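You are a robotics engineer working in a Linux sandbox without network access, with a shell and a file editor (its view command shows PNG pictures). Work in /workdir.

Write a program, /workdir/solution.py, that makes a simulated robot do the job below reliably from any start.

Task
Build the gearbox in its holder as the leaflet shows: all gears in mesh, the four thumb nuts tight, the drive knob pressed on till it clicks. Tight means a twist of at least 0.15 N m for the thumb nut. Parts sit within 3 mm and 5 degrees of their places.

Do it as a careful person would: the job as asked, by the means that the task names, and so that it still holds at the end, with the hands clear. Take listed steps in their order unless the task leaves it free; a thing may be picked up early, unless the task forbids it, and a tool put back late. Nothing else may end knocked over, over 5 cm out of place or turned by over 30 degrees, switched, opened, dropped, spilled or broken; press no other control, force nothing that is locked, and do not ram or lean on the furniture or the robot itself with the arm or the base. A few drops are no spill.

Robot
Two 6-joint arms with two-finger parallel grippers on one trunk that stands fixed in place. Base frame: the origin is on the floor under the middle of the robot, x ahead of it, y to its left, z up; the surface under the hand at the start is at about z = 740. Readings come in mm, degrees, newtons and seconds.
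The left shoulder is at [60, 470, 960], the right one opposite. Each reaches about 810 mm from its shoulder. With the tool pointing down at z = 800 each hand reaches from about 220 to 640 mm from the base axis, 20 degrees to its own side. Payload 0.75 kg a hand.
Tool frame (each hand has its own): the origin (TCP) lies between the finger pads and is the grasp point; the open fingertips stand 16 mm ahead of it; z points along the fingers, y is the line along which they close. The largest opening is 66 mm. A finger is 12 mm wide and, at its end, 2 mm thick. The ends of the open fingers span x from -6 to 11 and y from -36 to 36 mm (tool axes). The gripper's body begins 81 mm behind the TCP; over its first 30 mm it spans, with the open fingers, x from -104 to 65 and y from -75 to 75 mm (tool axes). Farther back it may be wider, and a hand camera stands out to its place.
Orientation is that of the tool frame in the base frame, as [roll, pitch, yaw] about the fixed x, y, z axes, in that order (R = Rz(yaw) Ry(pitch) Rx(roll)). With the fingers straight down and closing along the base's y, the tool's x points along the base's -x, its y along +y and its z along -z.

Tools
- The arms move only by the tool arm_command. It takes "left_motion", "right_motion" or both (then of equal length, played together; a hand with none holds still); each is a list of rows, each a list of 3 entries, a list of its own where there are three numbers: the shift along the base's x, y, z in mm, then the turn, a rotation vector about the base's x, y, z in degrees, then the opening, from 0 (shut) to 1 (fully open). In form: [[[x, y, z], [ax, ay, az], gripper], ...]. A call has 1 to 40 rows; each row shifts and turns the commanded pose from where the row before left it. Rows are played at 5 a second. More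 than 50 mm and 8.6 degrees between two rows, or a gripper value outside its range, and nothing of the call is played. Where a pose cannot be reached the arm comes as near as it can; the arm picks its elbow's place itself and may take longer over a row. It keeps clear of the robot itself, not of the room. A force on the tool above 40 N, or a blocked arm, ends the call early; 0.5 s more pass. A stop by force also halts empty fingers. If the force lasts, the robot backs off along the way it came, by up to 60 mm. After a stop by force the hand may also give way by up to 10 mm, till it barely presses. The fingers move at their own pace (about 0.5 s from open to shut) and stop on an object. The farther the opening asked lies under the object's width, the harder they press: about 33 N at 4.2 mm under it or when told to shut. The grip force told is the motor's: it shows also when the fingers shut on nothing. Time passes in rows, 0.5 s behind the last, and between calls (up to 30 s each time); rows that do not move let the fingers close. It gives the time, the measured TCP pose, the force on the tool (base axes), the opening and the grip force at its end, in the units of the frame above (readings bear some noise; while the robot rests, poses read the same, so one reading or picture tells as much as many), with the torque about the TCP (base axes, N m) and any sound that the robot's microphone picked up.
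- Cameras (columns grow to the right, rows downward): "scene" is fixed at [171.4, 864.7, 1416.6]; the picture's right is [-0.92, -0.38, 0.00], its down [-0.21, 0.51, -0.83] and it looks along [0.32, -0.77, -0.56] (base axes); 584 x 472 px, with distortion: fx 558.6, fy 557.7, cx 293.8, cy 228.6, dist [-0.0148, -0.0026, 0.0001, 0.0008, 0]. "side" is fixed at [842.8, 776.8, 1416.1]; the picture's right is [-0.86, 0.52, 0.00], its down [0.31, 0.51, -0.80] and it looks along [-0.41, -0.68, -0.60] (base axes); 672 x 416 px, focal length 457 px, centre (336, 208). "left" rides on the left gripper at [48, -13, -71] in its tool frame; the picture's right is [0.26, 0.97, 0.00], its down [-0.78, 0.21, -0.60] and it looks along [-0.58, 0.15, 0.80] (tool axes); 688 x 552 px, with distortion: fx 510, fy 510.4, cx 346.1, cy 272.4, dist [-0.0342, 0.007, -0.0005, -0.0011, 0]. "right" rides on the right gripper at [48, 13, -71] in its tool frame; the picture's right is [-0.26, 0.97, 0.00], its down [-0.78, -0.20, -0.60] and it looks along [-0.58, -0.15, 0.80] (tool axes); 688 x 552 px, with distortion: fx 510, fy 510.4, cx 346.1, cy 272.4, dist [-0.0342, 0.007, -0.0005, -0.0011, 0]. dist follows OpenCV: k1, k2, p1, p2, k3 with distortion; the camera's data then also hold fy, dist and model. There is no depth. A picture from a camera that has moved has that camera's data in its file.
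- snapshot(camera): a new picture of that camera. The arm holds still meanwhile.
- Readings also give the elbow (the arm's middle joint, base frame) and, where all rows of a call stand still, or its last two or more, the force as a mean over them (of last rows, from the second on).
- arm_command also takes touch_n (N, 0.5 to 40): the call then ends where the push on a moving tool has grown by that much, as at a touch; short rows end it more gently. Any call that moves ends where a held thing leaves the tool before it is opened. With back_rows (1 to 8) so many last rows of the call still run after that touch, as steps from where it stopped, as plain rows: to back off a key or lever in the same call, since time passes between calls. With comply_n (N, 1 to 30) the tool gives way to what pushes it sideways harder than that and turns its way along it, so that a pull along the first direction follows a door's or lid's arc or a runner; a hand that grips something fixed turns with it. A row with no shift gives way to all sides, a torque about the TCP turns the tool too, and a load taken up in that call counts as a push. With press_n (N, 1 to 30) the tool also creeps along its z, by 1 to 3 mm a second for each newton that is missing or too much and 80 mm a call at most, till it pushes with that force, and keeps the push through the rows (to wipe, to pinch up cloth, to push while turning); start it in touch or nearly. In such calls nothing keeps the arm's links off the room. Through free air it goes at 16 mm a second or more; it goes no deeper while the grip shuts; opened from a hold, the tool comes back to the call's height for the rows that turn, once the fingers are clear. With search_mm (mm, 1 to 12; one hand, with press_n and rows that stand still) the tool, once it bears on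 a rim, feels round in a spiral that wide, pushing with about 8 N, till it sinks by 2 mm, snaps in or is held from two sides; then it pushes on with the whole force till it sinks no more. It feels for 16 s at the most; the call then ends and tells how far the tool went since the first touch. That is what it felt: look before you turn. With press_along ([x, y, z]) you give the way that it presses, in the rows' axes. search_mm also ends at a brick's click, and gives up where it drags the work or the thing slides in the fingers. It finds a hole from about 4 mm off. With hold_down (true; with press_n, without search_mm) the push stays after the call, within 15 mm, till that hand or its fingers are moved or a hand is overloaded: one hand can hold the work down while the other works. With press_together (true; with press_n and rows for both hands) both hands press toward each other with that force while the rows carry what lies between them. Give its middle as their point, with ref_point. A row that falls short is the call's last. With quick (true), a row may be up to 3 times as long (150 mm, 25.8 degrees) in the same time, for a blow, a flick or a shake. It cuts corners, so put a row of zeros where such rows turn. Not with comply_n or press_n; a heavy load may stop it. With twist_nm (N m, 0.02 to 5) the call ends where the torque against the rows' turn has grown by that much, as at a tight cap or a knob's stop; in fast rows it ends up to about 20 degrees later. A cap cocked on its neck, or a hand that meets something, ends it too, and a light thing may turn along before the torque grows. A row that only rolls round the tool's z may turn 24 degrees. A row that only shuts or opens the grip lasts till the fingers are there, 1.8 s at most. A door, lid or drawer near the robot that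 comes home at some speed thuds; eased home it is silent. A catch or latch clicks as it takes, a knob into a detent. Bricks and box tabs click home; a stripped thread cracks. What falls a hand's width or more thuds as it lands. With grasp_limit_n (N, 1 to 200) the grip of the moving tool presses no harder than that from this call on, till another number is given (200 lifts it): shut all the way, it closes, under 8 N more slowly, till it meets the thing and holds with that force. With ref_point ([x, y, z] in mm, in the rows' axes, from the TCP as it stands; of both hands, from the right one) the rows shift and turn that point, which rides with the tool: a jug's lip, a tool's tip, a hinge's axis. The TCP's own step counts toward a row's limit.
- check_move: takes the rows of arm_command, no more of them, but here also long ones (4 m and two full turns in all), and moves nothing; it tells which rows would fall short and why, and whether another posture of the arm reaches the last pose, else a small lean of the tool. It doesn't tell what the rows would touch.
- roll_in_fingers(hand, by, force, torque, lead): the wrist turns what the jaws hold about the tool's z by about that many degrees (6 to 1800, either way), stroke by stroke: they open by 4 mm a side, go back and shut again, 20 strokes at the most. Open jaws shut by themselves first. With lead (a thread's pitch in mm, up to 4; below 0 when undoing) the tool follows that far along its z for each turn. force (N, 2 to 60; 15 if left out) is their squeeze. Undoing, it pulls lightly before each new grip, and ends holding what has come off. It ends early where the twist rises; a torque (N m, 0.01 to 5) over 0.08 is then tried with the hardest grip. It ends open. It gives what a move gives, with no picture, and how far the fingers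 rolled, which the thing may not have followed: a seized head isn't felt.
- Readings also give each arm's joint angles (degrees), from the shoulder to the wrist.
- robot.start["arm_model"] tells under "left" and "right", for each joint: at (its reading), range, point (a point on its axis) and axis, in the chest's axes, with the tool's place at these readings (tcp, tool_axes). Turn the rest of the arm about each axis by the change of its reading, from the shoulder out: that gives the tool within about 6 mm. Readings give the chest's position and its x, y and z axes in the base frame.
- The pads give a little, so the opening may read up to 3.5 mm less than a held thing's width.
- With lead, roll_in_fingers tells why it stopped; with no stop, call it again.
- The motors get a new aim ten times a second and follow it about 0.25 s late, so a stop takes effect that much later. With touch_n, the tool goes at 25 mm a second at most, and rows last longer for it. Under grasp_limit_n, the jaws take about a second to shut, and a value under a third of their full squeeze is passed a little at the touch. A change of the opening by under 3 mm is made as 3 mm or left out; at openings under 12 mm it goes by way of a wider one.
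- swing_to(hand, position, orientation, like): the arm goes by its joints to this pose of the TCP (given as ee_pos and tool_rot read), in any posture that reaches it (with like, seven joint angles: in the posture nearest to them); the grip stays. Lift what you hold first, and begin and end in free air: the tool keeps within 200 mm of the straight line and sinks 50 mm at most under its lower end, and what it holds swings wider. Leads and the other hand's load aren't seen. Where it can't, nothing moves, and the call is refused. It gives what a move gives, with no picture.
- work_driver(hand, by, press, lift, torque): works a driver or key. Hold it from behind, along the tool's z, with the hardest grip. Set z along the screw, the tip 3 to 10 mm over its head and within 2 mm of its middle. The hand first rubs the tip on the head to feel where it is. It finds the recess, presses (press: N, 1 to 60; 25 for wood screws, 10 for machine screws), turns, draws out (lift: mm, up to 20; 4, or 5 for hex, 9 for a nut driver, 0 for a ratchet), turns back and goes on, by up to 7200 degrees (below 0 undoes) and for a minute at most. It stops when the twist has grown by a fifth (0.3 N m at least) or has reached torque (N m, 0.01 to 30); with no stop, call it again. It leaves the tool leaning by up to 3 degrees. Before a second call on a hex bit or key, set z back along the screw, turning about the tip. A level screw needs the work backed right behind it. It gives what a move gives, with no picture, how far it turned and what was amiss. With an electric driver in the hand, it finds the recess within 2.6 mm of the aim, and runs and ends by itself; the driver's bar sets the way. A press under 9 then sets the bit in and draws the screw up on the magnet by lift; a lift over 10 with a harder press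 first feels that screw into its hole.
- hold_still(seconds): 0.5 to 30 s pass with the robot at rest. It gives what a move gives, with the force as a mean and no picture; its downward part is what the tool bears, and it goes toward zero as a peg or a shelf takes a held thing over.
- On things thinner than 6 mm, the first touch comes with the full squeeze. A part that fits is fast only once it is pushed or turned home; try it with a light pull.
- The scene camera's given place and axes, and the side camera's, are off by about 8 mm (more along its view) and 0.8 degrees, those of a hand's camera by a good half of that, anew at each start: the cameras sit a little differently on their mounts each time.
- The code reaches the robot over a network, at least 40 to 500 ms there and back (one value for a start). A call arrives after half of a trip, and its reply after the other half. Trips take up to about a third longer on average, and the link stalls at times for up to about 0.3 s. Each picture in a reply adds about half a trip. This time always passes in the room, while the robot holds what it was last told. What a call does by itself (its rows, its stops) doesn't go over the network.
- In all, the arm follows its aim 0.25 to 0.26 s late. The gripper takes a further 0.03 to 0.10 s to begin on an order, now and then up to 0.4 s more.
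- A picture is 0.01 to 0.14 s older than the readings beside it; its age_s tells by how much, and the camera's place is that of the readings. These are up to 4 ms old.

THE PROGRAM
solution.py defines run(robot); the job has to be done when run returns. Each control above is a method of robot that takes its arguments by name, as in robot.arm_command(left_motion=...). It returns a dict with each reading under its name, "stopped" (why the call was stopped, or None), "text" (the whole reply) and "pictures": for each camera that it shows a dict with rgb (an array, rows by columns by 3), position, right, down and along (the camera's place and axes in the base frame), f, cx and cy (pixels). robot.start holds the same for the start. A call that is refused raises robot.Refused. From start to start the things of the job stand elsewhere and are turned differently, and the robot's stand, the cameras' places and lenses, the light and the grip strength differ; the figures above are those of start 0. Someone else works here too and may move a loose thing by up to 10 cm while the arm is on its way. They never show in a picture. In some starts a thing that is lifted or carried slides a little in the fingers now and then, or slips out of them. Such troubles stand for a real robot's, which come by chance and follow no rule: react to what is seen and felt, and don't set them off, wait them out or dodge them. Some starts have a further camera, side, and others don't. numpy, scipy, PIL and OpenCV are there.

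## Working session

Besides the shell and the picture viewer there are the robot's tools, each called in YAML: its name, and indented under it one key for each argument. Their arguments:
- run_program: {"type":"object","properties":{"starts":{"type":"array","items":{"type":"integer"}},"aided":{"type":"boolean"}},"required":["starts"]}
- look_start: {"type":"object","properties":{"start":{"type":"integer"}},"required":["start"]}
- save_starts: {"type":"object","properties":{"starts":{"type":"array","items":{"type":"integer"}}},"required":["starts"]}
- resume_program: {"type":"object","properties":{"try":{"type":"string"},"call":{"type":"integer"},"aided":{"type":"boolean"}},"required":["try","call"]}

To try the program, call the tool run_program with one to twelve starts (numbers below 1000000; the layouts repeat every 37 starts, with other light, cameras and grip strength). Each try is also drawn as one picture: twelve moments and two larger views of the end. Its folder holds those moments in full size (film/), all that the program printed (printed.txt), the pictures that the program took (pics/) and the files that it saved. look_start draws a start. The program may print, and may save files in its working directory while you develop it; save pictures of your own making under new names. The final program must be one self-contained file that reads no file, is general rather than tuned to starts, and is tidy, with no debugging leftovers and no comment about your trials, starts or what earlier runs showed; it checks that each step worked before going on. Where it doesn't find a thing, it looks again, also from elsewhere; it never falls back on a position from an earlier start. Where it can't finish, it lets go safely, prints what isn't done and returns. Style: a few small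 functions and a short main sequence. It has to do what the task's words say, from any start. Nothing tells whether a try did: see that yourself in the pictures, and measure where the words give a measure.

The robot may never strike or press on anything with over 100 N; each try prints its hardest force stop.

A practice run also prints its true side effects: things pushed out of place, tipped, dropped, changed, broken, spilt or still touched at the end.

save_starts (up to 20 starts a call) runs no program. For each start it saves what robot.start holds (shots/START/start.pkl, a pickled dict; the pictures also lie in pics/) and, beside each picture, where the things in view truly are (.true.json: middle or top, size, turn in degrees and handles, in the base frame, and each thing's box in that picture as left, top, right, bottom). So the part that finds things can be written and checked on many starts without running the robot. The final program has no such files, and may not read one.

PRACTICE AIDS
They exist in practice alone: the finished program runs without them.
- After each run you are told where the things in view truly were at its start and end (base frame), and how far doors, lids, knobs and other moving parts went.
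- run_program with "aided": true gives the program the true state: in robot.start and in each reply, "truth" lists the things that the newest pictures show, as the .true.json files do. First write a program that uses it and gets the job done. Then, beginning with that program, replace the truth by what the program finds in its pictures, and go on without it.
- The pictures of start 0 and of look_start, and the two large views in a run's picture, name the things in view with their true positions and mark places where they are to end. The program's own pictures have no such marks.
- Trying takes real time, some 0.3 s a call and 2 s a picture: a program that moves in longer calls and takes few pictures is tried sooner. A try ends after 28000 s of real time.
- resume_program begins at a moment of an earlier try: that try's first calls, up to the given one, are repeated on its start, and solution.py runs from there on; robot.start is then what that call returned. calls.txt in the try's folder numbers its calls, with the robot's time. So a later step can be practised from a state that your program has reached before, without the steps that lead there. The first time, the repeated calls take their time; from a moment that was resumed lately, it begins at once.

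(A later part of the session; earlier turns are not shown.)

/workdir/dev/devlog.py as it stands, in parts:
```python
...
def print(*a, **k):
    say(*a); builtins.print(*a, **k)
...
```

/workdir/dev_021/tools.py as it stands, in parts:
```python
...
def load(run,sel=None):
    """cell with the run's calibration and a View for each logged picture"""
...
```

run_program:
  starts: [19,20,22,23,24,25,26,29,30,32,33,34]

```text
start 19: the program ran to its end; ended at 1806 s after 1014 calls; force stops 0; side effects: none; picture: runs/025_start19/film.png
truly, at the start (base frame, mm): output carrier middle [318.0, 213.0, 763.0], turned -90.0 degrees; middle carrier middle [514.0, 290.0, 764.0], turned -85.0 degrees; sun gear middle [605.0, 313.0, 766.0], turned 129.0 degrees; ring gear middle [333.0, 398.0, 755.0], turned 94.0 degrees; planet gear middle [376.0, -332.0, 750.0], turned 61.0 degrees; planet gear middle [272.0, 49.0, 750.0], turned 162.0 degrees; planet gear middle [623.0, -133.0, 750.0], turned 46.0 degrees; ring gear middle [495.0, 414.0, 755.0], turned 102.0 degrees; planet gear middle [583.0, 237.0, 750.0], turned -157.0 degrees; planet gear middle [292.0, -232.0, 750.0], turned 20.0 degrees; planet gear middle [596.0, -73.0, 750.0], turned -29.0 degrees; gearbox cover middle [475.0, -61.0, 753.0], turned -52.0 degrees; ball bearing middle [314.0, -113.0, 759.0], turned -74.0 degrees; thumb nut middle [416.0, 539.0, 747.0], turned 83.0 degrees; thumb nut middle [598.0, 20.0, 747.0], turned 57.0 degrees; thumb nut middle [377.0, 8.0, 747.0], turned -103.0 degrees
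truly, at the end (base frame, mm): output carrier middle [480.0, 150.0, 769.0], turned -164.0 degrees; middle carrier middle [481.0, 150.0, 797.0], turned -23.0 degrees; sun gear middle [480.0, 150.0, 829.0], turned 117.0 degrees; ring gear middle [480.0, 150.0, 800.0], turned 0.0 degrees; planet gear middle [490.0, 172.0, 813.0], turned 105.0 degrees; planet gear middle [487.0, 127.0, 783.0], turned 175.0 degrees; planet gear middle [495.0, 131.0, 813.0], turned 107.0 degrees; ring gear middle [480.0, 150.0, 770.0], turned 90.0 degrees; planet gear middle [497.0, 167.0, 783.0], turned -92.0 degrees; planet gear middle [457.0, 156.0, 783.0], turned -3.0 degrees; planet gear middle [457.0, 147.0, 813.0], turned 17.0 degrees; gearbox cover middle [480.0, 150.0, 828.0], turned 0.0 degrees; ball bearing middle [480.0, 150.0, 838.0], turned -60.0 degrees; thumb nut middle [516.0, 185.0, 838.0], turned 111.0 degrees; thumb nut middle [445.0, 186.0, 838.0], turned 123.0 degrees; thumb nut middle [515.0, 115.0, 838.0], turned -22.0 degrees
The gearbox is built.
== end 0 setbacks; drive knob 1

start 20: the program ran to its end; ended at 1973 s after 1131 calls; force stops 0; side effects: none; picture: runs/025_start20/film.png
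truly, at the start (base frame, mm): output carrier middle [441.0, 228.0, 763.0], turned 27.0 degrees; middle carrier middle [590.0, 276.0, 764.0], turned 64.0 degrees; sun gear middle [343.0, 14.0, 766.0], turned -107.0 degrees; ring gear middle [313.0, 320.0, 755.0], turned -46.0 degrees; planet gear middle [487.0, -128.0, 750.0], turned 43.0 degrees; planet gear middle [265.0, 174.0, 750.0], turned -31.0 degrees; planet gear middle [321.0, -168.0, 750.0], turned -151.0 degrees; ring gear middle [466.0, 330.0, 755.0], turned 89.0 degrees; planet gear middle [301.0, 63.0, 750.0], turned 174.0 degrees; planet gear middle [560.0, -344.0, 750.0], turned 176.0 degrees; planet gear middle [609.0, -60.0, 750.0], turned 129.0 degrees; gearbox cover middle [529.0, -232.0, 753.0], turned -89.0 degrees; ball bearing middle [336.0, -252.0, 759.0], turned -104.0 degrees; thumb nut middle [324.0, 114.0, 747.0], turned 97.0 degrees; thumb nut middle [603.0, 107.0, 747.0], turned 98.0 degrees; thumb nut middle [540.0, 183.0, 747.0], turned 14.0 degrees
truly, at the end (base frame, mm): output carrier middle [480.0, 50.0, 769.0], turned -34.0 degrees; middle carrier middle [480.0, 50.0, 797.0], turned 105.0 degrees; sun gear middle [479.0, 50.0, 829.0], turned -90.0 degrees; ring gear middle [480.0, 50.0, 800.0], turned -90.0 degrees; planet gear middle [493.0, 70.0, 783.0], turned 37.0 degrees; planet gear middle [457.0, 44.0, 813.0], turned -120.0 degrees; ring gear middle [480.0, 50.0, 770.0], turned -180.0 degrees; planet gear middle [490.0, 29.0, 783.0], turned -172.0 degrees; planet gear middle [486.0, 73.0, 813.0], turned 180.0 degrees; planet gear middle [496.0, 33.0, 813.0], turned 121.0 degrees; gearbox cover middle [480.0, 50.0, 828.0], turned -90.0 degrees; ball bearing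 middle [480.0, 50.0, 838.0], turned -121.0 degrees; thumb nut middle [445.0, 85.0, 838.0], turned -172.0 degrees; thumb nut middle [515.0, 14.0, 838.0], turned 109.0 degrees; thumb nut middle [515.0, 85.0, 838.0], turned 18.0 degrees; thumb nut middle [444.0, 15.0, 838.0], turned -4.0 degrees
planet gear: it lies badly in the fingers
planet gear: the left arm stopped in row 5 (left hand): the held thing left the tool; the commanded pose is now the measured one
Trying again: it is not in the fingers
The gearbox is built.
== end 2 setbacks; drive knob 1

start 22: the program ran to its end; ended at 2460 s after 1286 calls; force stops 0; side effects: none; picture: runs/025_start22/film.png
truly, at the start (base frame, mm): output carrier middle [405.0, 214.0, 763.0], turned -179.0 degrees; middle carrier middle [652.0, 170.0, 764.0], turned -173.0 degrees; sun gear middle [483.0, 229.0, 766.0], turned -3.0 degrees; ring gear middle [383.0, 432.0, 755.0], turned -84.0 degrees; planet gear middle [375.0, 116.0, 750.0], turned -53.0 degrees; planet gear middle [671.0, -68.0, 750.0], turned -27.0 degrees; planet gear middle [343.0, -217.0, 750.0], turned -63.0 degrees; ring gear middle [671.0, 392.0, 755.0], turned -114.0 degrees; planet gear middle [367.0, 57.0, 750.0], turned 60.0 degrees; planet gear middle [330.0, -53.0, 750.0], turned -23.0 degrees; planet gear middle [560.0, -309.0, 750.0], turned -5.0 degrees; gearbox cover middle [546.0, -121.0, 753.0], turned -75.0 degrees; ball bearing middle [389.0, -340.0, 759.0], turned -67.0 degrees; thumb nut middle [549.0, 330.0, 747.0], turned -105.0 degrees; thumb nut middle [619.0, -41.0, 747.0], turned -2.0 degrees; thumb nut middle [397.0, -127.0, 747.0], turned 81.0 degrees
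truly, at the end (base frame, mm): middle carrier middle [530.0, 50.0, 797.0], turned -139.0 degrees; sun gear middle [530.0, 49.0, 829.0], turned -14.0 degrees; ring gear middle [530.0, 50.0, 800.0], turned 0.0 degrees; planet gear middle [548.0, 34.0, 783.0], turned -65.0 degrees; planet gear middle [546.0, 32.0, 813.0], turned 7.0 degrees; planet gear middle [507.0, 45.0, 813.0], turned -84.0 degrees; ring gear middle [530.0, 50.0, 770.0], turned -90.0 degrees; planet gear middle [508.0, 43.0, 783.0], turned 53.0 degrees; planet gear middle [535.0, 73.0, 783.0], turned 23.0 degrees; planet gear middle [538.0, 72.0, 813.0], turned 37.0 degrees; gearbox cover middle [530.0, 50.0, 828.0], turned -90.0 degrees; ball bearing middle [530.0, 49.0, 838.0], turned 0.0 degrees; thumb nut middle [494.0, 15.0, 838.0], turned -110.0 degrees; thumb nut middle [565.0, 14.0, 838.0], turned 82.0 degrees; thumb nut middle [566.0, 85.0, 838.0], turned 100.0 degrees; thumb nut middle [495.0, 86.0, 838.0], turned 103.0 degrees
The gearbox is built.
== end 1 setbacks; drive knob 1

start 23: the program ran to its end; ended at 1647 s after 1017 calls; force stops 1, the hardest at 40 N; side effects: none; picture: runs/025_start23/film.png
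truly, at the start (base frame, mm): output carrier middle [320.0, 227.0, 763.0], turned 35.0 degrees; middle carrier middle [422.0, 281.0, 764.0], turned -174.0 degrees; sun gear middle [339.0, 88.0, 766.0], turned 31.0 degrees; ring gear middle [323.0, 445.0, 755.0], turned 162.0 degrees; planet gear middle [584.0, 148.0, 750.0], turned 161.0 degrees; planet gear middle [569.0, -35.0, 750.0], turned -39.0 degrees; planet gear middle [534.0, 31.0, 750.0], turned 110.0 degrees; ring gear middle [526.0, 348.0, 755.0], turned -112.0 degrees; planet gear middle [472.0, -157.0, 750.0], turned 165.0 degrees; planet gear middle [478.0, -253.0, 750.0], turned 4.0 degrees; planet gear middle [347.0, -124.0, 750.0], turned -8.0 degrees; gearbox cover middle [397.0, -11.0, 753.0], turned -82.0 degrees; ball bearing middle [323.0, -201.0, 759.0], turned -88.0 degrees; thumb nut middle [564.0, 231.0, 747.0], turned 62.0 degrees; thumb nut middle [352.0, 153.0, 747.0], turned -12.0 degrees; thumb nut middle [310.0, 324.0, 747.0], turned 156.0 degrees
truly, at the end (base frame, mm): output carrier middle [480.0, 150.0, 769.0], turned -46.0 degrees; middle carrier middle [480.0, 150.0, 797.0], turned 86.0 degrees; sun gear middle [480.0, 150.0, 829.0], turned 46.0 degrees; ring gear middle [480.0, 150.0, 800.0], turned 90.0 degrees; planet gear middle [486.0, 127.0, 783.0], turned 90.0 degrees; planet gear middle [491.0, 129.0, 813.0], turned -53.0 degrees; planet gear middle [457.0, 157.0, 783.0], turned 91.0 degrees; ring gear middle [480.0, 150.0, 770.0], turned -90.0 degrees; planet gear middle [457.0, 152.0, 813.0], turned -143.0 degrees; planet gear middle [493.0, 170.0, 813.0], turned 66.0 degrees; planet gear middle [498.0, 167.0, 783.0], turned 92.0 degrees; gearbox cover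 middle [480.0, 150.0, 828.0], turned -90.0 degrees; ball bearing middle [480.0, 150.0, 838.0], turned -27.0 degrees; thumb nut middle [515.0, 115.0, 838.0], turned 96.0 degrees; thumb nut middle [515.0, 185.0, 838.0], turned 63.0 degrees; thumb nut middle [444.0, 115.0, 838.0], turned -141.0 degrees
planet gear: the left arm stopped in row 2 (left hand): the force on the tool passed its limit at 40 N (the readings are from after the stop); the commanded pose is now the measured one
The gearbox is built.
== end 1 setbacks; drive knob 1

start 24: the program ran to its end; ended at 480 s after 248 calls; force stops 0; side effects: gb output on the floor; picture: runs/025_start24/film.png
truly, at the start (base frame, mm): output carrier middle [314.0, 284.0, 763.0], turned 115.0 degrees; middle carrier middle [382.0, 400.0, 764.0], turned 25.0 degrees; sun gear middle [439.0, 534.0, 766.0], turned -131.0 degrees; ring gear middle [334.0, 596.0, 755.0], turned -57.0 degrees; planet gear middle [634.0, 160.0, 750.0], turned -173.0 degrees; planet gear middle [320.0, 88.0, 750.0], turned -107.0 degrees; planet gear middle [367.0, -177.0, 750.0], turned 79.0 degrees; ring gear middle [548.0, 497.0, 755.0], turned -31.0 degrees; planet gear middle [320.0, 157.0, 750.0], turned 30.0 degrees; planet gear middle [514.0, -129.0, 750.0], turned -77.0 degrees; planet gear middle [269.0, -49.0, 750.0], turned -178.0 degrees; gearbox cover middle [524.0, 68.0, 753.0], turned 176.0 degrees; ball bearing middle [330.0, -75.0, 759.0], turned -83.0 degrees; thumb nut middle [622.0, 275.0, 747.0], turned 117.0 degrees; thumb nut middle [567.0, 343.0, 747.0], turned -143.0 degrees; thumb nut middle [575.0, 170.0, 747.0], turned 28.0 degrees
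truly, at the end (base frame, mm): output carrier middle [-234.0, 406.0, 24.0], turned 134.0 degrees; middle carrier middle [382.0, 400.0, 764.0], turned 25.0 degrees; sun gear middle [439.0, 534.0, 766.0], turned -131.0 degrees; ring gear middle [334.0, 596.0, 755.0], turned -57.0 degrees; planet gear middle [634.0, 160.0, 750.0], turned -173.0 degrees; planet gear middle [320.0, 88.0, 750.0], turned -107.0 degrees; planet gear middle [367.0, -177.0, 750.0], turned 79.0 degrees; ring gear middle [548.0, 497.0, 755.0], turned -31.0 degrees; planet gear middle [320.0, 157.0, 750.0], turned 30.0 degrees; planet gear middle [514.0, -129.0, 750.0], turned -77.0 degrees; planet gear middle [269.0, -49.0, 750.0], turned -178.0 degrees; gearbox cover middle [524.0, 68.0, 753.0], turned 176.0 degrees; ball bearing middle [330.0, -75.0, 759.0], turned -83.0 degrees; thumb nut middle [622.0, 275.0, 747.0], turned 117.0 degrees; thumb nut middle [567.0, 343.0, 747.0], turned -143.0 degrees; thumb nut middle [575.0, 170.0, 747.0], turned 28.0 degrees
output carrier: the left arm stopped in row 5 (left hand): the held thing left the tool; the commanded pose is now the measured one
Trying again: it is not in the fingers
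output carrier: the left arm stopped in row 5 (left hand): the held thing left the tool; the commanded pose is now the measured one
Trying again: it is not in the fingers
Not done: no output carrier can be found.
== end 2 setbacks; survey

start 25: the program ran to its end; ended at 2126 s after 1110 calls; force stops 0; side effects: none; picture: runs/025_start25/film.png
truly, at the start (base frame, mm): output carrier middle [501.0, 216.0, 763.0], turned -150.0 degrees; middle carrier middle [346.0, 130.0, 764.0], turned -1.0 degrees; sun gear middle [368.0, 4.0, 766.0], turned 112.0 degrees; ring gear middle [339.0, 273.0, 755.0], turned -130.0 degrees; planet gear middle [264.0, -36.0, 750.0], turned 139.0 degrees; planet gear middle [322.0, -76.0, 750.0], turned 117.0 degrees; planet gear middle [517.0, -313.0, 750.0], turned 13.0 degrees; ring gear middle [492.0, 380.0, 755.0], turned -8.0 degrees; planet gear middle [578.0, -23.0, 750.0], turned -24.0 degrees; planet gear middle [278.0, 121.0, 750.0], turned -162.0 degrees; planet gear middle [579.0, 55.0, 750.0], turned 33.0 degrees; gearbox cover middle [526.0, -157.0, 753.0], turned 4.0 degrees; ball bearing middle [396.0, -365.0, 759.0], turned -63.0 degrees; thumb nut middle [573.0, 201.0, 747.0], turned 65.0 degrees; thumb nut middle [431.0, -119.0, 747.0], turned 41.0 degrees; thumb nut middle [588.0, 121.0, 747.0], turned 107.0 degrees
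truly, at the end (base frame, mm): output carrier middle [480.0, 50.0, 769.0], turned -136.0 degrees; middle carrier middle [480.0, 50.0, 797.0], turned -34.0 degrees; sun gear middle [480.0, 50.0, 829.0], turned 104.0 degrees; ring gear middle [480.0, 50.0, 800.0], turned -91.0 degrees; planet gear middle [457.0, 45.0, 783.0], turned -179.0 degrees; planet gear middle [487.0, 73.0, 783.0], turned -180.0 degrees; planet gear middle [456.0, 52.0, 813.0], turned 68.0 degrees; ring gear middle [480.0, 50.0, 770.0], turned -1.0 degrees; planet gear middle [490.0, 29.0, 813.0], turned 8.0 degrees; planet gear middle [496.0, 33.0, 783.0], turned -178.0 degrees; planet gear middle [493.0, 70.0, 813.0], turned 96.0 degrees; gearbox cover middle [480.0, 50.0, 828.0], turned 0.0 degrees; ball bearing middle [480.0, 50.0, 838.0], turned -90.0 degrees; thumb nut middle [516.0, 85.0, 838.0], turned 71.0 degrees; thumb nut middle [445.0, 86.0, 838.0], turned 109.0 degrees; thumb nut middle [444.0, 15.0, 838.0], turned 148.0 degrees
output carrier: it is not where it was
The gearbox is built.
== end 1 setbacks; drive knob 1

start 26: the program ran to its end; ended at 1290 s after 698 calls; force stops 0; side effects: none; picture: runs/025_start26/film.png
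truly, at the start (base frame, mm): output carrier middle [355.0, 126.0, 763.0], turned -66.0 degrees; middle carrier middle [397.0, 30.0, 764.0], turned -157.0 degrees; sun gear middle [384.0, -44.0, 766.0], turned 86.0 degrees; ring gear middle [468.0, 207.0, 755.0], turned -153.0 degrees; planet gear middle [403.0, -360.0, 750.0], turned -112.0 degrees; planet gear middle [642.0, -270.0, 750.0], turned 98.0 degrees; planet gear middle [355.0, -140.0, 750.0], turned -180.0 degrees; ring gear middle [613.0, 287.0, 755.0], turned -78.0 degrees; planet gear middle [553.0, 102.0, 750.0], turned -127.0 degrees; planet gear middle [416.0, -257.0, 750.0], turned -166.0 degrees; planet gear middle [434.0, -200.0, 750.0], turned -1.0 degrees; gearbox cover middle [538.0, -220.0, 753.0], turned -26.0 degrees; ball bearing middle [351.0, -436.0, 759.0], turned -82.0 degrees; thumb nut middle [349.0, -184.0, 747.0], turned 174.0 degrees; thumb nut middle [322.0, 35.0, 747.0], turned 139.0 degrees; thumb nut middle [638.0, -126.0, 747.0], turned 117.0 degrees
truly, at the end (base frame, mm): output carrier middle [529.0, -49.0, 773.0], turned -43.0 degrees; middle carrier middle [529.0, -53.0, 802.0], turned -149.0 degrees; sun gear middle [362.0, 17.0, 750.0], turned 20.0 degrees; ring gear middle [435.0, -84.0, 764.0], turned -36.0 degrees; planet gear middle [447.0, -75.0, 750.0], turned 141.0 degrees; planet gear middle [545.0, -33.0, 790.0], turned 93.0 degrees; planet gear middle [536.0, -73.0, 786.0], turned 124.0 degrees; ring gear middle [529.0, -49.0, 775.0], turned -177.0 degrees; planet gear middle [425.0, -100.0, 752.0], turned 100.0 degrees; planet gear middle [540.0, -33.0, 820.0], turned -179.0 degrees; planet gear middle [505.0, -45.0, 789.0], turned 3.0 degrees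; gearbox cover middle [538.0, -220.0, 753.0], turned -26.0 degrees; ball bearing middle [351.0, -436.0, 759.0], turned -82.0 degrees; thumb nut middle [349.0, -184.0, 747.0], turned 174.0 degrees; thumb nut middle [322.0, 35.0, 747.0], turned 139.0 degrees; thumb nut middle [638.0, -126.0, 747.0], turned 117.0 degrees
ring gear: the fingers do not close on it
sun gear: it lies badly in the fingers
sun gear: it is not where it was
sun gear: it lies badly in the fingers
sun gear: it is not where it was
Not done: no sun gear can be found.
== end 5 setbacks; planet gear 6

start 29: the program ran to its end; ended at 1679 s after 1036 calls; force stops 0; side effects: none; picture: runs/025_start29/film.png
truly, at the start (base frame, mm): output carrier middle [313.0, 221.0, 763.0], turned 69.0 degrees; middle carrier middle [378.0, 311.0, 764.0], turned -2.0 degrees; sun gear middle [425.0, 405.0, 766.0], turned -62.0 degrees; ring gear middle [418.0, 536.0, 755.0], turned -121.0 degrees; planet gear middle [297.0, 59.0, 750.0], turned -41.0 degrees; planet gear middle [274.0, 114.0, 750.0], turned 94.0 degrees; planet gear middle [432.0, -278.0, 750.0], turned 19.0 degrees; ring gear middle [535.0, 357.0, 755.0], turned -149.0 degrees; planet gear middle [586.0, 78.0, 750.0], turned -147.0 degrees; planet gear middle [353.0, 32.0, 750.0], turned 56.0 degrees; planet gear middle [289.0, -153.0, 750.0], turned -84.0 degrees; gearbox cover middle [526.0, -37.0, 753.0], turned -56.0 degrees; ball bearing middle [462.0, -201.0, 759.0], turned -97.0 degrees; thumb nut middle [442.0, 286.0, 747.0], turned -6.0 degrees; thumb nut middle [623.0, 186.0, 747.0], turned 156.0 degrees; thumb nut middle [396.0, -39.0, 747.0], turned 52.0 degrees
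truly, at the end (base frame, mm): output carrier middle [481.0, 149.0, 769.0], turned -45.0 degrees; middle carrier middle [481.0, 149.0, 797.0], turned -30.0 degrees; sun gear middle [481.0, 148.0, 829.0], turned -89.0 degrees; ring gear middle [481.0, 149.0, 770.0], turned -90.0 degrees; planet gear middle [498.0, 166.0, 783.0], turned 61.0 degrees; planet gear middle [458.0, 155.0, 783.0], turned 91.0 degrees; ring gear middle [481.0, 149.0, 800.0], turned 180.0 degrees; planet gear middle [493.0, 170.0, 813.0], turned -149.0 degrees; planet gear middle [487.0, 126.0, 783.0], turned 88.0 degrees; planet gear middle [457.0, 149.0, 813.0], turned -2.0 degrees; gearbox cover middle [481.0, 149.0, 828.0], turned -90.0 degrees; ball bearing middle [481.0, 149.0, 838.0], turned -60.0 degrees; thumb nut middle [445.0, 114.0, 838.0], turned 42.0 degrees; thumb nut middle [445.0, 185.0, 838.0], turned -151.0 degrees; thumb nut middle [516.0, 114.0, 838.0], turned 99.0 degrees; thumb nut middle [516.0, 185.0, 838.0], turned 108.0 degrees
output carrier: it lies badly in the fingers
ball bearing: the fingers do not close on it
The gearbox is built.
== end 2 setbacks; drive knob 1

start 30: the program ran to its end; ended at 2076 s after 1149 calls; force stops 0; side effects: none; picture: runs/025_start30/film.png
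truly, at the start (base frame, mm): output carrier middle [302.0, 167.0, 763.0], turned -68.0 degrees; middle carrier middle [453.0, 182.0, 764.0], turned 156.0 degrees; sun gear middle [322.0, -90.0, 766.0], turned 120.0 degrees; ring gear middle [340.0, 352.0, 755.0], turned -72.0 degrees; planet gear middle [314.0, -154.0, 750.0], turned -61.0 degrees; planet gear middle [523.0, -213.0, 750.0], turned -163.0 degrees; planet gear middle [370.0, -318.0, 750.0], turned 37.0 degrees; ring gear middle [482.0, 303.0, 755.0], turned 159.0 degrees; planet gear middle [391.0, 5.0, 750.0], turned 84.0 degrees; planet gear middle [388.0, -240.0, 750.0], turned 104.0 degrees; planet gear middle [541.0, -438.0, 750.0], turned -139.0 degrees; gearbox cover middle [484.0, -125.0, 753.0], turned -11.0 degrees; ball bearing middle [306.0, -366.0, 759.0], turned -94.0 degrees; thumb nut middle [371.0, -51.0, 747.0], turned -93.0 degrees; thumb nut middle [606.0, 67.0, 747.0], turned -102.0 degrees; thumb nut middle [365.0, -185.0, 747.0], turned 132.0 degrees
truly, at the end (base frame, mm): output carrier middle [480.0, 0.0, 769.0], turned -136.0 degrees; middle carrier middle [480.0, 0.0, 797.0], turned 87.0 degrees; sun gear middle [480.0, 0.0, 829.0], turned 139.0 degrees; ring gear middle [480.0, 0.0, 770.0], turned 180.0 degrees; planet gear middle [491.0, -21.0, 813.0], turned -84.0 degrees; planet gear middle [487.0, 23.0, 783.0], turned -150.0 degrees; planet gear middle [493.0, 20.0, 813.0], turned 4.0 degrees; ring gear middle [480.0, 0.0, 800.0], turned 180.0 degrees; planet gear middle [496.0, -17.0, 783.0], turned 91.0 degrees; planet gear middle [457.0, -6.0, 783.0], turned -88.0 degrees; gearbox cover middle [480.0, 0.0, 828.0], turned 0.0 degrees; ball bearing middle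 [480.0, 0.0, 838.0], turned -121.0 degrees; thumb nut middle [516.0, 35.0, 838.0], turned -80.0 degrees; thumb nut middle [515.0, -36.0, 838.0], turned -113.0 degrees; thumb nut middle [444.0, -35.0, 838.0], turned -175.0 degrees; thumb nut middle [445.0, 35.0, 838.0], turned -154.0 degrees
The gearbox is built.
== end 2 setbacks; drive knob 1

start 32: the program ran to its end; ended at 1564 s after 983 calls; force stops 0; side effects: none; picture: runs/025_start32/film.png
truly, at the start (base frame, mm): output carrier middle [340.0, 338.0, 763.0], turned -137.0 degrees; middle carrier middle [474.0, 392.0, 764.0], turned 96.0 degrees; sun gear middle [643.0, 514.0, 766.0], turned -150.0 degrees; ring gear middle [351.0, 600.0, 755.0], turned -88.0 degrees; planet gear middle [622.0, 185.0, 750.0], turned 104.0 degrees; planet gear middle [435.0, 49.0, 750.0], turned -174.0 degrees; planet gear middle [391.0, 171.0, 750.0], turned -4.0 degrees; ring gear middle [493.0, 607.0, 755.0], turned 49.0 degrees; planet gear middle [309.0, -151.0, 750.0], turned 79.0 degrees; planet gear middle [289.0, 168.0, 750.0], turned 139.0 degrees; planet gear middle [534.0, -97.0, 750.0], turned -121.0 degrees; gearbox cover middle [581.0, -4.0, 753.0], turned -164.0 degrees; ball bearing middle [299.0, -11.0, 759.0], turned -57.0 degrees; thumb nut middle [605.0, 358.0, 747.0], turned -114.0 degrees; thumb nut middle [446.0, 461.0, 747.0], turned -96.0 degrees; thumb nut middle [578.0, 483.0, 747.0], turned 5.0 degrees
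truly, at the end (base frame, mm): output carrier middle [480.0, 250.0, 769.0], turned -150.0 degrees; middle carrier middle [480.0, 250.0, 797.0], turned -29.0 degrees; sun gear middle [479.0, 250.0, 829.0], turned -175.0 degrees; ring gear middle [480.0, 250.0, 770.0], turned 180.0 degrees; planet gear middle [492.0, 230.0, 813.0], turned 87.0 degrees; planet gear middle [456.0, 250.0, 783.0], turned 150.0 degrees; planet gear middle [492.0, 229.0, 783.0], turned -31.0 degrees; ring gear middle [480.0, 250.0, 800.0], turned -90.0 degrees; planet gear middle [491.0, 271.0, 813.0], turned 147.0 degrees; planet gear middle [492.0, 271.0, 783.0], turned -151.0 degrees; planet gear middle [456.0, 250.0, 813.0], turned -62.0 degrees; gearbox cover middle [480.0, 250.0, 828.0], turned 180.0 degrees; ball bearing middle [479.0, 250.0, 838.0], turned -9.0 degrees; thumb nut middle [515.0, 214.0, 838.0], turned -59.0 degrees; thumb nut middle [516.0, 285.0, 838.0], turned -40.0 degrees; thumb nut middle [444.0, 215.0, 838.0], turned 42.0 degrees
The gearbox is built.
== end 0 setbacks; drive knob 1

start 33: the program ran to its end; ended at 2531 s after 1191 calls; force stops 0; side effects: none; picture: runs/025_start33/film.png
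truly, at the start (base frame, mm): output carrier middle [350.0, 142.0, 763.0], turned -10.0 degrees; middle carrier middle [381.0, -117.0, 764.0], turned 164.0 degrees; sun gear middle [601.0, -61.0, 766.0], turned -118.0 degrees; ring gear middle [314.0, 276.0, 755.0], turned -5.0 degrees; planet gear middle [393.0, -446.0, 750.0], turned -85.0 degrees; planet gear middle [336.0, -227.0, 750.0], turned -152.0 degrees; planet gear middle [356.0, -400.0, 750.0], turned 73.0 degrees; ring gear middle [514.0, 304.0, 755.0], turned 63.0 degrees; planet gear middle [598.0, 41.0, 750.0], turned 24.0 degrees; planet gear middle [608.0, -373.0, 750.0], turned 38.0 degrees; planet gear middle [259.0, -340.0, 750.0], turned -177.0 degrees; gearbox cover middle [507.0, -270.0, 753.0], turned 90.0 degrees; ball bearing middle [347.0, -312.0, 759.0], turned -81.0 degrees; thumb nut middle [417.0, -244.0, 747.0], turned 109.0 degrees; thumb nut middle [370.0, 79.0, 747.0], turned 101.0 degrees; thumb nut middle [412.0, 65.0, 747.0], turned -97.0 degrees
truly, at the end (base frame, mm): output carrier middle [480.0, -50.0, 769.0], turned -47.0 degrees; middle carrier middle [479.0, -51.0, 797.0], turned -157.0 degrees; sun gear middle [480.0, -51.0, 829.0], turned -117.0 degrees; ring gear middle [480.0, -50.0, 770.0], turned 90.0 degrees; planet gear middle [485.0, -74.0, 783.0], turned -117.0 degrees; planet gear middle [457.0, -44.0, 783.0], turned -88.0 degrees; planet gear middle [494.0, -32.0, 813.0], turned 74.0 degrees; ring gear middle [480.0, -50.0, 800.0], turned 0.0 degrees; planet gear middle [489.0, -72.0, 813.0], turned 14.0 degrees; planet gear middle [497.0, -34.0, 783.0], turned 93.0 degrees; planet gear middle [456.0, -48.0, 813.0], turned -169.0 degrees; gearbox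 cover middle [480.0, -50.0, 828.0], turned 89.0 degrees; ball bearing middle [480.0, -51.0, 838.0], turned -31.0 degrees; thumb nut middle [444.0, -85.0, 838.0], turned -176.0 degrees; thumb nut middle [516.0, -15.0, 838.0], turned 93.0 degrees; thumb nut middle [515.0, -86.0, 838.0], turned -76.0 degrees
planet gear: the fingers do not close on it
sun gear: it does not go in
The gearbox is built.
== end 3 setbacks; drive knob 1

start 34: the program ran to its end; ended at 999 s after 508 calls; force stops 0; side effects: none; picture: runs/025_start34/film.png
truly, at the start (base frame, mm): output carrier middle [302.0, 62.0, 763.0], turned 35.0 degrees; middle carrier middle [463.0, 171.0, 764.0], turned 145.0 degrees; sun gear middle [388.0, -68.0, 766.0], turned 103.0 degrees; ring gear middle [408.0, 365.0, 755.0], turned 87.0 degrees; planet gear middle [440.0, -407.0, 750.0], turned -23.0 degrees; planet gear middle [278.0, -62.0, 750.0], turned -43.0 degrees; planet gear middle [397.0, -350.0, 750.0], turned -108.0 degrees; ring gear middle [342.0, 202.0, 755.0], turned 46.0 degrees; planet gear middle [601.0, -145.0, 750.0], turned 3.0 degrees; planet gear middle [417.0, 64.0, 750.0], turned -85.0 degrees; planet gear middle [458.0, -318.0, 750.0], turned -147.0 degrees; gearbox cover middle [507.0, -176.0, 753.0], turned 180.0 degrees; ball bearing middle [328.0, -388.0, 759.0], turned -93.0 degrees; thumb nut middle [498.0, 100.0, 747.0], turned 32.0 degrees; thumb nut middle [588.0, -221.0, 747.0], turned -43.0 degrees; thumb nut middle [380.0, -270.0, 747.0], turned -158.0 degrees
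truly, at the end (base frame, mm): output carrier middle [480.0, -51.0, 769.0], turned -42.0 degrees; middle carrier middle [480.0, -51.0, 797.0], turned 104.0 degrees; sun gear middle [480.0, -50.0, 829.0], turned 87.0 degrees; ring gear middle [480.0, -51.0, 770.0], turned 180.0 degrees; planet gear middle [457.0, -57.0, 813.0], turned 1.0 degrees; planet gear middle [487.0, -28.0, 813.0], turned -119.0 degrees; planet gear middle [457.0, -46.0, 783.0], turned -38.0 degrees; ring gear middle [480.0, -51.0, 800.0], turned 0.0 degrees; planet gear middle [496.0, -33.0, 783.0], turned 22.0 degrees; planet gear middle [497.0, -68.0, 813.0], turned -118.0 degrees; planet gear middle [488.0, -74.0, 783.0], turned 173.0 degrees; gearbox cover middle [480.0, -51.0, 828.0], turned 180.0 degrees; ball bearing middle [478.0, -112.0, 748.0], turned -109.0 degrees; thumb nut middle [498.0, 100.0, 747.0], turned 32.0 degrees; thumb nut middle [588.0, -221.0, 747.0], turned -43.0 degrees; thumb nut middle [380.0, -270.0, 747.0], turned -158.0 degrees
planet gear: the fingers do not close on it
ball bearing: the right arm stopped in row 11 (right hand): the held thing left the tool; the commanded pose is now the measured one
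Trying again: it is not in the fingers
ball bearing: it is not where it was
ball bearing: it is not where it was
ball bearing: the fingers do not close on it
Not done: dev budget.
== end 7 setbacks; cover 1
```

```bash
cd /workdir; grep -n -v -E '^   (move|line)' runs/025_start24/log.txt | sed -n '28,140p' | cut -c1-230
```

```text
59:  [pic 27 call 65 t 117]
61:  [pic 28 call 67 t 123]
64:  [pic 29 call 71 t 134]
66:  [pic 30 call 73 t 137]
68:  [pic 31 call 75 t 140]
70:  [pic 32 call 77 t 145]
72:  [pic 33 call 79 t 150]
74:  [pic 34 call 81 t 154]
76:  [pic 35 call 83 t 157]
78:  [pic 36 call 85 t 162]
80:  [pic 37 call 87 t 166]
82:  [pic 38 call 89 t 172]
84:  [pic 39 call 91 t 179]
85:21 [473.08 255.9  754.2    0.     0.     0.77] 19.68629704449588
86:('out', [308, 288]) ('mid', [375, 405]) ('rin', [539, 503]) ('rin', [323, 600]) ('pla', [314, 161]) ('pla', [316, 92]) ('pla', [628, 168]) ('pla', [266, -46]) ('pla', [513, -123]) ('pla', [367, -173]) ('sun', [429, 540]) ('cov'
87:== survey: call 91 t 179 cpu 27 real 308
89:  [pic 40 call 93 t 204]
90:  see output carrier [-0.11  0.99  0.83 -0.06 -0.04  0.  ] share 0.94 seen 1.00
91:  grip left merit -9.5 lean 0 swing -61 [306.75 288.12 740.72]
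96:  at pick [-0.16  0.59 -1.89 -0.43 -0.08  0.13] F 2.1
98:  [pic 41 call 100 t 220]
99:  in hand [ 0.54 -0.25 -0.37 -0.09 -0.23 -1.12] share 0.78 7 width 6.4
100:  !! 101 ['stopped in row 5 (left hand): the held thing left the tool; the commanded pose is now the measured one'] ['pictures']
101:output carrier: the left arm stopped in row 5 (left hand): the held thing left the tool; the commanded pose is now the measured one
102:== setback 1: call 101 t 224 cpu 35 real 373
103:Trying again: it is not in the fingers
105:  [pic 42 call 105 t 230]
107:  [pic 43 call 107 t 236]
108:  see output carrier [-0.4   0.39  0.16 -0.04 -0.08 -0.05] share 0.91 seen 1.00
109:  grip left merit -8.7 lean 0 swing 24 [309.26 347.23 740.46]
113:  at pick [-0.33 -0.7  -0.65  0.24 -0.17 -0.17] F 2.4
115:  [pic 44 call 113 t 249]
116:  in hand [ 1.06  0.12 -1.67  0.97  0.07 -1.11] share 0.71 15 width 6.4
117:  !! 114 ['heard: thud, thud, thud', 'stopped in row 5 (left hand): the held thing left the tool; the commanded pose is now the measured one'] ['heard', 'pictures']
118:output carrier: the left arm stopped in row 5 (left hand): the held thing left the tool; the commanded pose is now the measured one
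119:== setback 2: call 114 t 252 cpu 41 real 413
120:Trying again: it is not in the fingers
122:  [pic 45 call 118 t 257]
124:  [pic 46 call 120 t 261]
126:  [pic 47 call 122 t 266]
128:  [pic 48 call 125 t 272]
130:  [pic 49 call 127 t 275]
132:  [pic 50 call 129 t 278]
134:  [pic 51 call 131 t 281]
136:  [pic 52 call 133 t 285]
138:  [pic 53 call 135 t 288]
140:  [pic 54 call 137 t 291]
142:  [pic 55 call 139 t 294]
144:  [pic 56 call 141 t 297]
147:  [pic 57 call 146 t 307]
149:  [pic 58 call 148 t 310]
151:  [pic 59 call 150 t 313]
153:  [pic 60 call 152 t 317]
155:  [pic 61 call 154 t 320]
157:  [pic 62 call 156 t 323]
159:  [pic 63 call 158 t 326]
161:  [pic 64 call 160 t 329]
163:  [pic 65 call 162 t 332]
166:  [pic 66 call 167 t 342]
168:  [pic 67 call 169 t 346]
170:  [pic 68 call 171 t 349]
172:  [pic 69 call 173 t 352]
174:  [pic 70 call 175 t 355]
176:  [pic 71 call 177 t 359]
178:  [pic 72 call 179 t 362]
180:  [pic 73 call 181 t 364]
182:  [pic 74 call 183 t 367]
185:  [pic 75 call 188 t 377]
187:  [pic 76 call 190 t 381]
189:  [pic 77 call 192 t 384]
191:  [pic 78 call 194 t 387]
193:  [pic 79 call 196 t 390]
195:  [pic 80 call 198 t 394]
197:  [pic 81 call 200 t 397]
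199:  [pic 82 call 202 t 400]
201:  [pic 83 call 204 t 402]
204:  [pic 84 call 209 t 413]
206:  [pic 85 call 211 t 416]
208:  [pic 86 call 213 t 419]
210:  [pic 87 call 215 t 422]
212:  [pic 88 call 217 t 425]
214:  [pic 89 call 219 t 429]
216:  [pic 90 call 221 t 432]
218:  [pic 91 call 223 t 435]
220:  [pic 92 call 225 t 437]
223:  [pic 93 call 230 t 448]
225:  [pic 94 call 232 t 451]
227:  [pic 95 call 234 t 454]
229:  [pic 96 call 236 t 458]
231:  [pic 97 call 238 t 461]
233:  [pic 98 call 240 t 464]
235:  [pic 99 call 242 t 467]
237:  [pic 100 call 244 t 470]
239:  [pic 101 call 246 t 473]
240:Not done: no output carrier can be found.
242:== end 2 setbacks; survey
```

View /workdir/runs/025_start24/film.png

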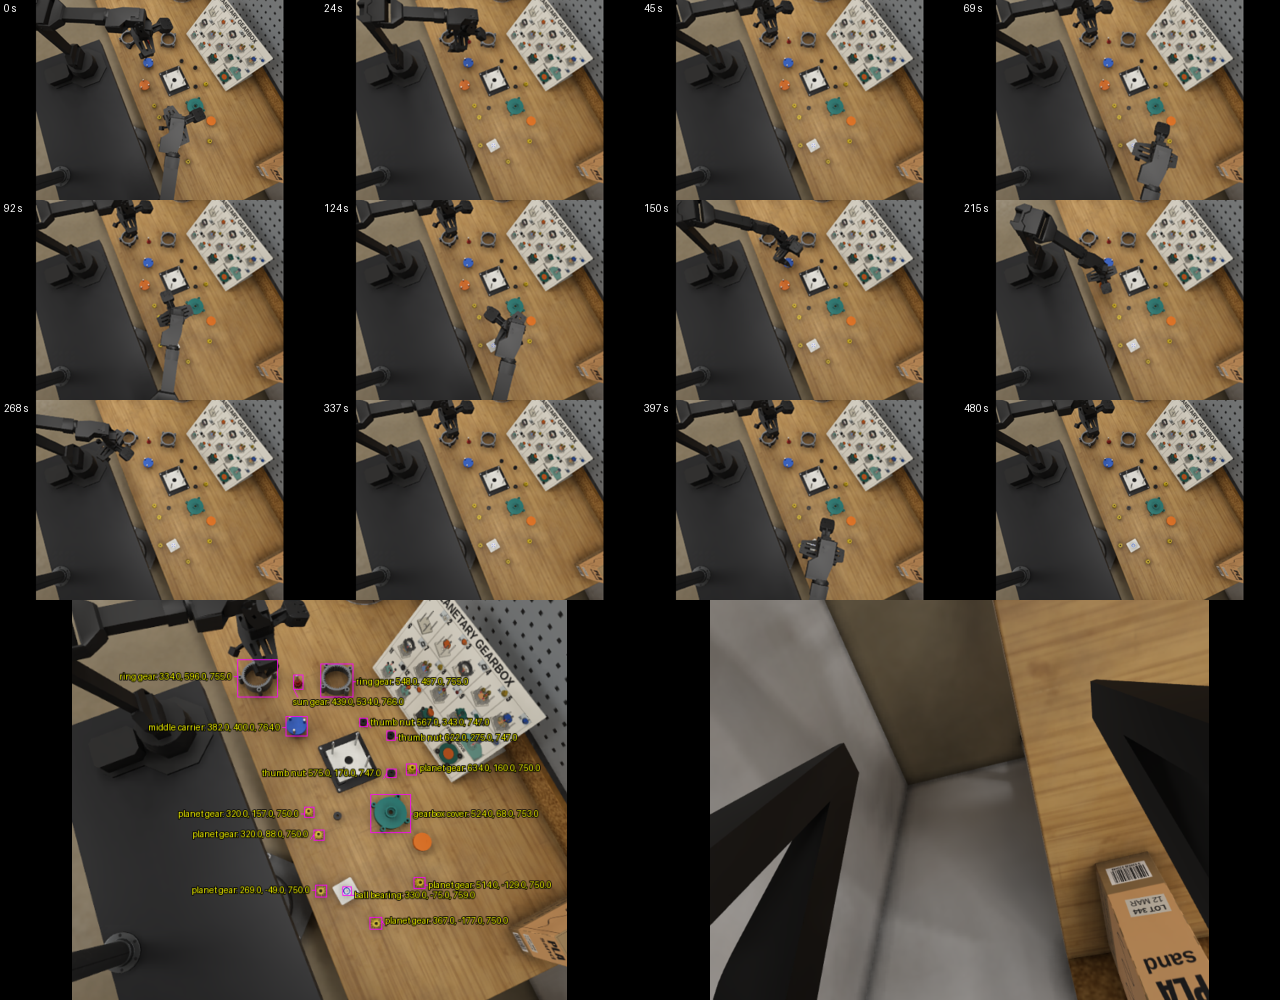

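```bash
cd /workdir/dev; cat j1.py; cat > j7.py <<'E'
import pickle,sys,glob,numpy as np
np.set_printoptions(suppress=True,precision=1,linewidth=200)
for f in sorted(glob.glob('/workdir/runs/02[2-9]_*/log.pkl')):
    D=pickle.load(open(f,'rb')); T=D['trace']
    for i,(n,k,kw,r) in enumerate(T):
        if r.get('stopped') and 'left the tool' in r['stopped']:
            print(f,n,r['stopped'][:30],r.get('heard'))
            for n,k,kw,r in T[i-3:i+2]:
                h='left' if 'left_motion' in kw or kw.get('hand')=='left' else 'right'
                rows=kw.get(h+'_motion',[])
                print('   ',n,k[:5],h[0],len(rows),'t',r['time'],r[h+'_ee_pos'],'w',r[h+'_width'],'g',r[h+'_grip_force'],r[h+'_contact_force'],np.array([np.linalg.norm(x[0]) for x in rows]) if len(rows)<16 else '',{a:b for a,b in kw.items() if 'motion' not in a})
E
python3 j7.py
```

```text
import sys,pickle,numpy as np
np.set_printoptions(suppress=True,precision=1,linewidth=200)
L=pickle.load(open(f'/workdir/runs/{sys.argv[1]}/log.pkl','rb'))
for c,k,kw,r in L['trace']:
    if int(sys.argv[2])<=c<=int(sys.argv[3]):
        h=kw.get('hand') or ('left' if 'left_motion' in kw else 'right')
        print(c,k[:5],h[0],len(kw.get(h+'_motion',[])),r['time'],np.array(r[h+'_joint angles'])[[0,1,3,4,5,6]],r[h+'_ee_pos'],r[h+'_contact_force'],r[h+'_moment'],r[h+'_width'],r[h+'_grip_force'],r['stopped'] or '')
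/workdir/runs/023_start36/log.pkl 472 stopped in row 1 (left hand):  None
    469 arm_c l 2 t 935.2 [561.9, 17.0, 857.4] w 20.7 g 33.2 [2.4, -4.5, 0.5] [15.9  0. ] {'grasp_limit_n': 200}
    470 arm_c l 3 t 936.6 [561.8, 18.7, 855.9] w 20.2 g 33.3 [7.9, -9.3, -1.3] [8.2 1.  0.9] {'quick': True}
    471 arm_c l 3 t 938.0 [561.9, 18.5, 859.1] w 0.0 g 25.6 [-6.9, 5.9, 2.3] [ 0.6  0.4 25.6] {'quick': True}
    472 arm_c l 2 t 939.0 [561.4, 18.5, 858.9] w 0.0 g 26.2 [-4.3, 4.1, 1.4] [23.7  0. ] {}
    473 arm_c l 2 t 940.2 [562.8, 18.3, 861.1] w 36.1 g 0.1 [0.5, 0.2, -3.4] [26.1  0. ] {}
/workdir/runs/024_start1/log.pkl 1045 stopped in row 2 (left hand):  None
    1042 arm_c l 2 t 1756.1 [446.7, 86.3, 853.8] w 20.6 g 31.0 [-0.9, 2.0, 3.0] [12.6  0.2] {'quick': True}
    1043 arm_c l 2 t 1757.1 [449.4, 85.6, 853.7] w 20.5 g 30.9 [-0.1, 0.3, 2.6] [2.3 0.9] {'quick': True}
    1044 arm_c l 2 t 1758.2 [452.1, 83.4, 854.3] w 18.8 g 31.2 [-0.5, 2.9, 3.3] [1.9 1.4] {'quick': True}
    1045 arm_c l 2 t 1759.8 [453.6, 79.9, 854.0] w 0.0 g 21.5 [0.9, -0.7, -0.4] [2.5 2.2] {'quick': True}
    1046 arm_c l 2 t 1761.0 [454.7, 80.4, 856.9] w 36.0 g 0.1 [-1.4, 1.8, -3.6] [16.4  0. ] {}
/workdir/runs/024_start1/log.pkl 1053 stopped in row 2 (left hand):  None
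    1050 arm_c l 2 t 1765.5 [449.7, 86.0, 848.4] w 20.6 g 31.3 [-2.5, 3.4, 2.7] [12.7  0.9] {'quick': True}
    1051 arm_c l 2 t 1766.5 [453.1, 85.7, 848.6] w 20.6 g 31.0 [-1.7, 3.1, 2.7] [2.3 1.2] {'quick': True}
    1052 arm_c l 2 t 1767.4 [455.9, 82.7, 848.6] w 18.6 g 30.4 [-3.6, 4.8, 1.0] [2.8 2.3] {'quick': True}
    1053 arm_c l 2 t 1769.1 [457.4, 79.0, 848.8] w 0.0 g 24.4 [2.0, -0.8, -0.8] [2.7 2. ] {'quick': True}
    1054 arm_c l 2 t 1770.2 [458.0, 78.1, 852.0] w 36.0 g 0.0 [5.1, -4.4, -1.5] [16.6  0. ] {}
/workdir/runs/024_start31/log.pkl 1006 stopped in row 2 (left hand):  None
    1003 arm_c l 2 t 2023.1 [490.8, 59.7, 860.3] w 20.4 g 32.4 [-4.8, 7.4, 0.2] [13.6  0. ] {'grasp_limit_n': 200}
    1004 arm_c l 2 t 2024.4 [489.9, 60.9, 860.6] w 20.6 g 33.1 [8.6, -11.3, 0.5] [5.  0.7] {'quick': True}
    1005 arm_c l 2 t 2025.7 [488.9, 62.2, 860.7] w 20.6 g 32.9 [7.9, -8.5, 1.1] [1.3 0.8] {'quick': True}
    1006 arm_c l 2 t 2027.7 [489.1, 64.1, 865.9] w 0.0 g 23.3 [-1.0, 1.5, -0.4] [1.4 1.3] {'quick': True}
    1007 arm_c l 2 t 2029.1 [491.3, 62.8, 870.0] w 36.0 g 0.0 [1.0, -0.4, -2.5] [20.9  0. ] {}
/workdir/runs/024_start9/log.pkl 126 stopped in row 5 (left hand):  None
    122 arm_c l 4 t 209.9 [564.2, 314.5, 776.2] w 23.0 g 0.0 [-1.8, 0.1, 3.0] [2.1 2.  2.  0. ] {}
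    123 arm_c l 2 t 211.1 [564.6, 315.2, 776.4] w 8.6 g 29.3 [1.3, -0.2, -0.3] [11.4  0. ] {'grasp_limit_n': 200}
    124 arm_c l 6 t 212.9 [564.9, 313.7, 805.1] w 8.6 g 29.8 [2.7, -1.3, -5.4] [14.6  6.6  8.2  8.4  4.1  0. ] {}
    126 arm_c l 5 t 215.3 [564.8, 311.7, 900.1] w 0.0 g 22.1 [-1.2, 0.2, -0.7] [12.7 21.3 26.4 21.3 13.4] {}
    127 swing l 0 t 216.1 [565.0, 312.0, 900.3] w 0.0 g 22.2 [1.9, -0.6, -0.7] [] {'hand': 'left', 'position': [567.9, 310.6, 914.8], 'orientation': [-176.2, 30.0, -172.0], 'like': [21.5, 23.2, 0.0, 93.8, -17.7, 37.9, 40.0]}
/workdir/runs/025_start20/log.pkl 315 stopped in row 5 (left hand):  thud
    311 arm_c l 5 t 543.9 [329.6, -155.8, 783.3] w 29.4 g 0.1 [-3.7, 6.3, 3.4] [2.9 2.4 2.4 2.3 0. ] {}
    312 arm_c l 2 t 545.1 [330.3, -157.3, 786.1] w 12.7 g 33.3 [-4.3, 8.2, -0.1] [18.5  0. ] {'grasp_limit_n': 200}
    313 arm_c l 6 t 547.0 [329.9, -158.3, 818.6] w 12.7 g 33.1 [1.8, -3.8, -3.8] [23.8  4.3  8.2  9.7  4.2  0. ] {}
    315 arm_c l 5 t 550.1 [327.0, -158.9, 914.7] w 0.0 g 23.1 [-4.4, 8.4, -1.8] [18.6 20.6 25.4 20.6 13. ] {}
    316 arm_c l 2 t 551.3 [328.2, -160.9, 920.0] w 22.0 g 0.1 [0.9, -4.4, -2.5] [27.9  0. ] {}
/workdir/runs/025_start24/log.pkl 101 stopped in row 5 (left hand):  None
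    97 arm_c l 4 t 216.4 [315.4, 297.8, 793.0] w 22.0 g 0.1 [-1.0, 1.4, 2.1] [9.1 2.9 2.7 0. ] {}
    98 arm_c l 2 t 217.9 [314.3, 298.1, 793.2] w 6.4 g 31.0 [2.8, -1.9, 0.1] [8.1 0. ] {'grasp_limit_n': 200}
    99 arm_c l 6 t 220.1 [313.2, 297.9, 824.6] w 6.4 g 31.2 [-0.2, 1.5, -5.9] [11.8  6.8  8.3  6.7  4.3  0. ] {}
    101 arm_c l 5 t 223.8 [312.6, 298.8, 920.0] w 0.0 g 22.8 [1.3, -1.0, 0.8] [14.  21.3 26.3 21.3 13.3] {}
    102 arm_c l 2 t 225.4 [312.7, 299.0, 920.3] w 15.2 g 0.0 [1.4, -2.5, -1.9] [6.5 0. ] {}
/workdir/runs/025_start24/log.pkl 114 stopped in row 5 (left hand):  thud, thud, thud
    110 arm_c l 4 t 244.9 [296.5, 338.2, 791.3] w 21.6 g 0.1 [-0.7, 0.2, 2.4] [1.8 2.3 2.4 0. ] {}
    111 arm_c l 2 t 246.4 [296.1, 338.7, 791.4] w 6.4 g 30.8 [0.3, -0.4, 0.7] [5.4 0. ] {'grasp_limit_n': 200}
    112 arm_c l 6 t 248.6 [295.9, 339.7, 823.0] w 6.4 g 31.1 [0.3, 0.1, -6.0] [10.3  6.8  8.3  6.8  4.3  0. ] {}
    114 arm_c l 5 t 252.4 [296.8, 339.4, 911.5] w 0.0 g 24.0 [1.8, -0.9, -0.7] [14.5 21.7 26.8 21.7 13.5] {}
    115 arm_c l 2 t 254.0 [297.2, 339.4, 911.9] w 15.2 g 0.0 [-1.0, 0.3, -3.1] [5.3 0. ] {}
/workdir/runs/025_start34/log.pkl 478 stopped in row 11 (right hand) thud
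    474 arm_c r 2 t 937.7 [328.9, -387.3, 777.3] w 20.4 g 29.8 [0.6, -0.2, -0.4] [5.1 0. ] {'grasp_limit_n': 200}
    475 arm_c r 6 t 939.6 [328.8, -386.8, 807.6] w 20.4 g 29.7 [-0.4, -0.5, -6.2] [8.7 8.2 8.2 6.7 4.2 0. ] {}
    477 arm_c r 5 t 941.9 [328.3, -385.9, 887.4] w 20.4 g 30.3 [0.1, -0.9, -5.5] [11.3 17.9 22.2 17.9 11.3] {}
    478 arm_c r 13 t 945.4 [476.2, -74.6, 887.8] w 0.0 g 23.4 [5.6, 5.4, 1.2] [19.3 19.8 26.6 33.1 39.3 43.4 44.5 42.2 37.2 30.9 25.1 21.7  0. ] {}
    479 arm_c r 2 t 946.8 [476.9, -74.4, 889.5] w 29.1 g 0.1 [2.9, 1.6, -3.2] [19.2  0. ] {}
```

```bash
cd /workdir; grep -n -E '^(==|Not done|[a-z ]+: |missing|Trying)|stuck|heard|!!' runs/025_start26/log.txt | cut -c1-200
```

```text
87:== survey: call 91 t 157 cpu 32 real 278
116:== output carrier 1: call 114 t 223 cpu 36 real 359
181:== ring gear 1: call 172 t 332 cpu 43 real 503
216:== planet gear 1: call 198 t 378 cpu 48 real 573
256:== planet gear 2: call 229 t 432 cpu 55 real 649
289:== planet gear 3: call 254 t 475 cpu 59 real 717
327:== middle carrier 1: call 281 t 519 cpu 62 real 791
337:ring gear: the fingers do not close on it
338:== setback 1: call 290 t 543 cpu 67 real 813
398:== ring gear 2: call 342 t 638 cpu 78 real 944
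433:== planet gear 4: call 367 t 685 cpu 84 real 1031
465:  stuck at 17.4
488:== planet gear 5: call 406 t 760 cpu 91 real 1197
535:== planet gear 6: call 446 t 837 cpu 97 real 1316
570:  stuck at 11.2
594:  stuck at 11.8
616:  stuck at 2.9
622:sun gear: it lies badly in the fingers
623:== setback 2: call 505 t 968 cpu 107 real 1767
633:sun gear: it is not where it was
634:== setback 3: call 517 t 996 cpu 108 real 1820
678:  stuck at 15.8
684:sun gear: it lies badly in the fingers
685:== setback 4: call 552 t 1059 cpu 116 real 1987
694:sun gear: it is not where it was
695:== setback 5: call 562 t 1088 cpu 118 real 2072
819:Not done: no sun gear can be found.
821:== end 5 setbacks; planet gear 6
```

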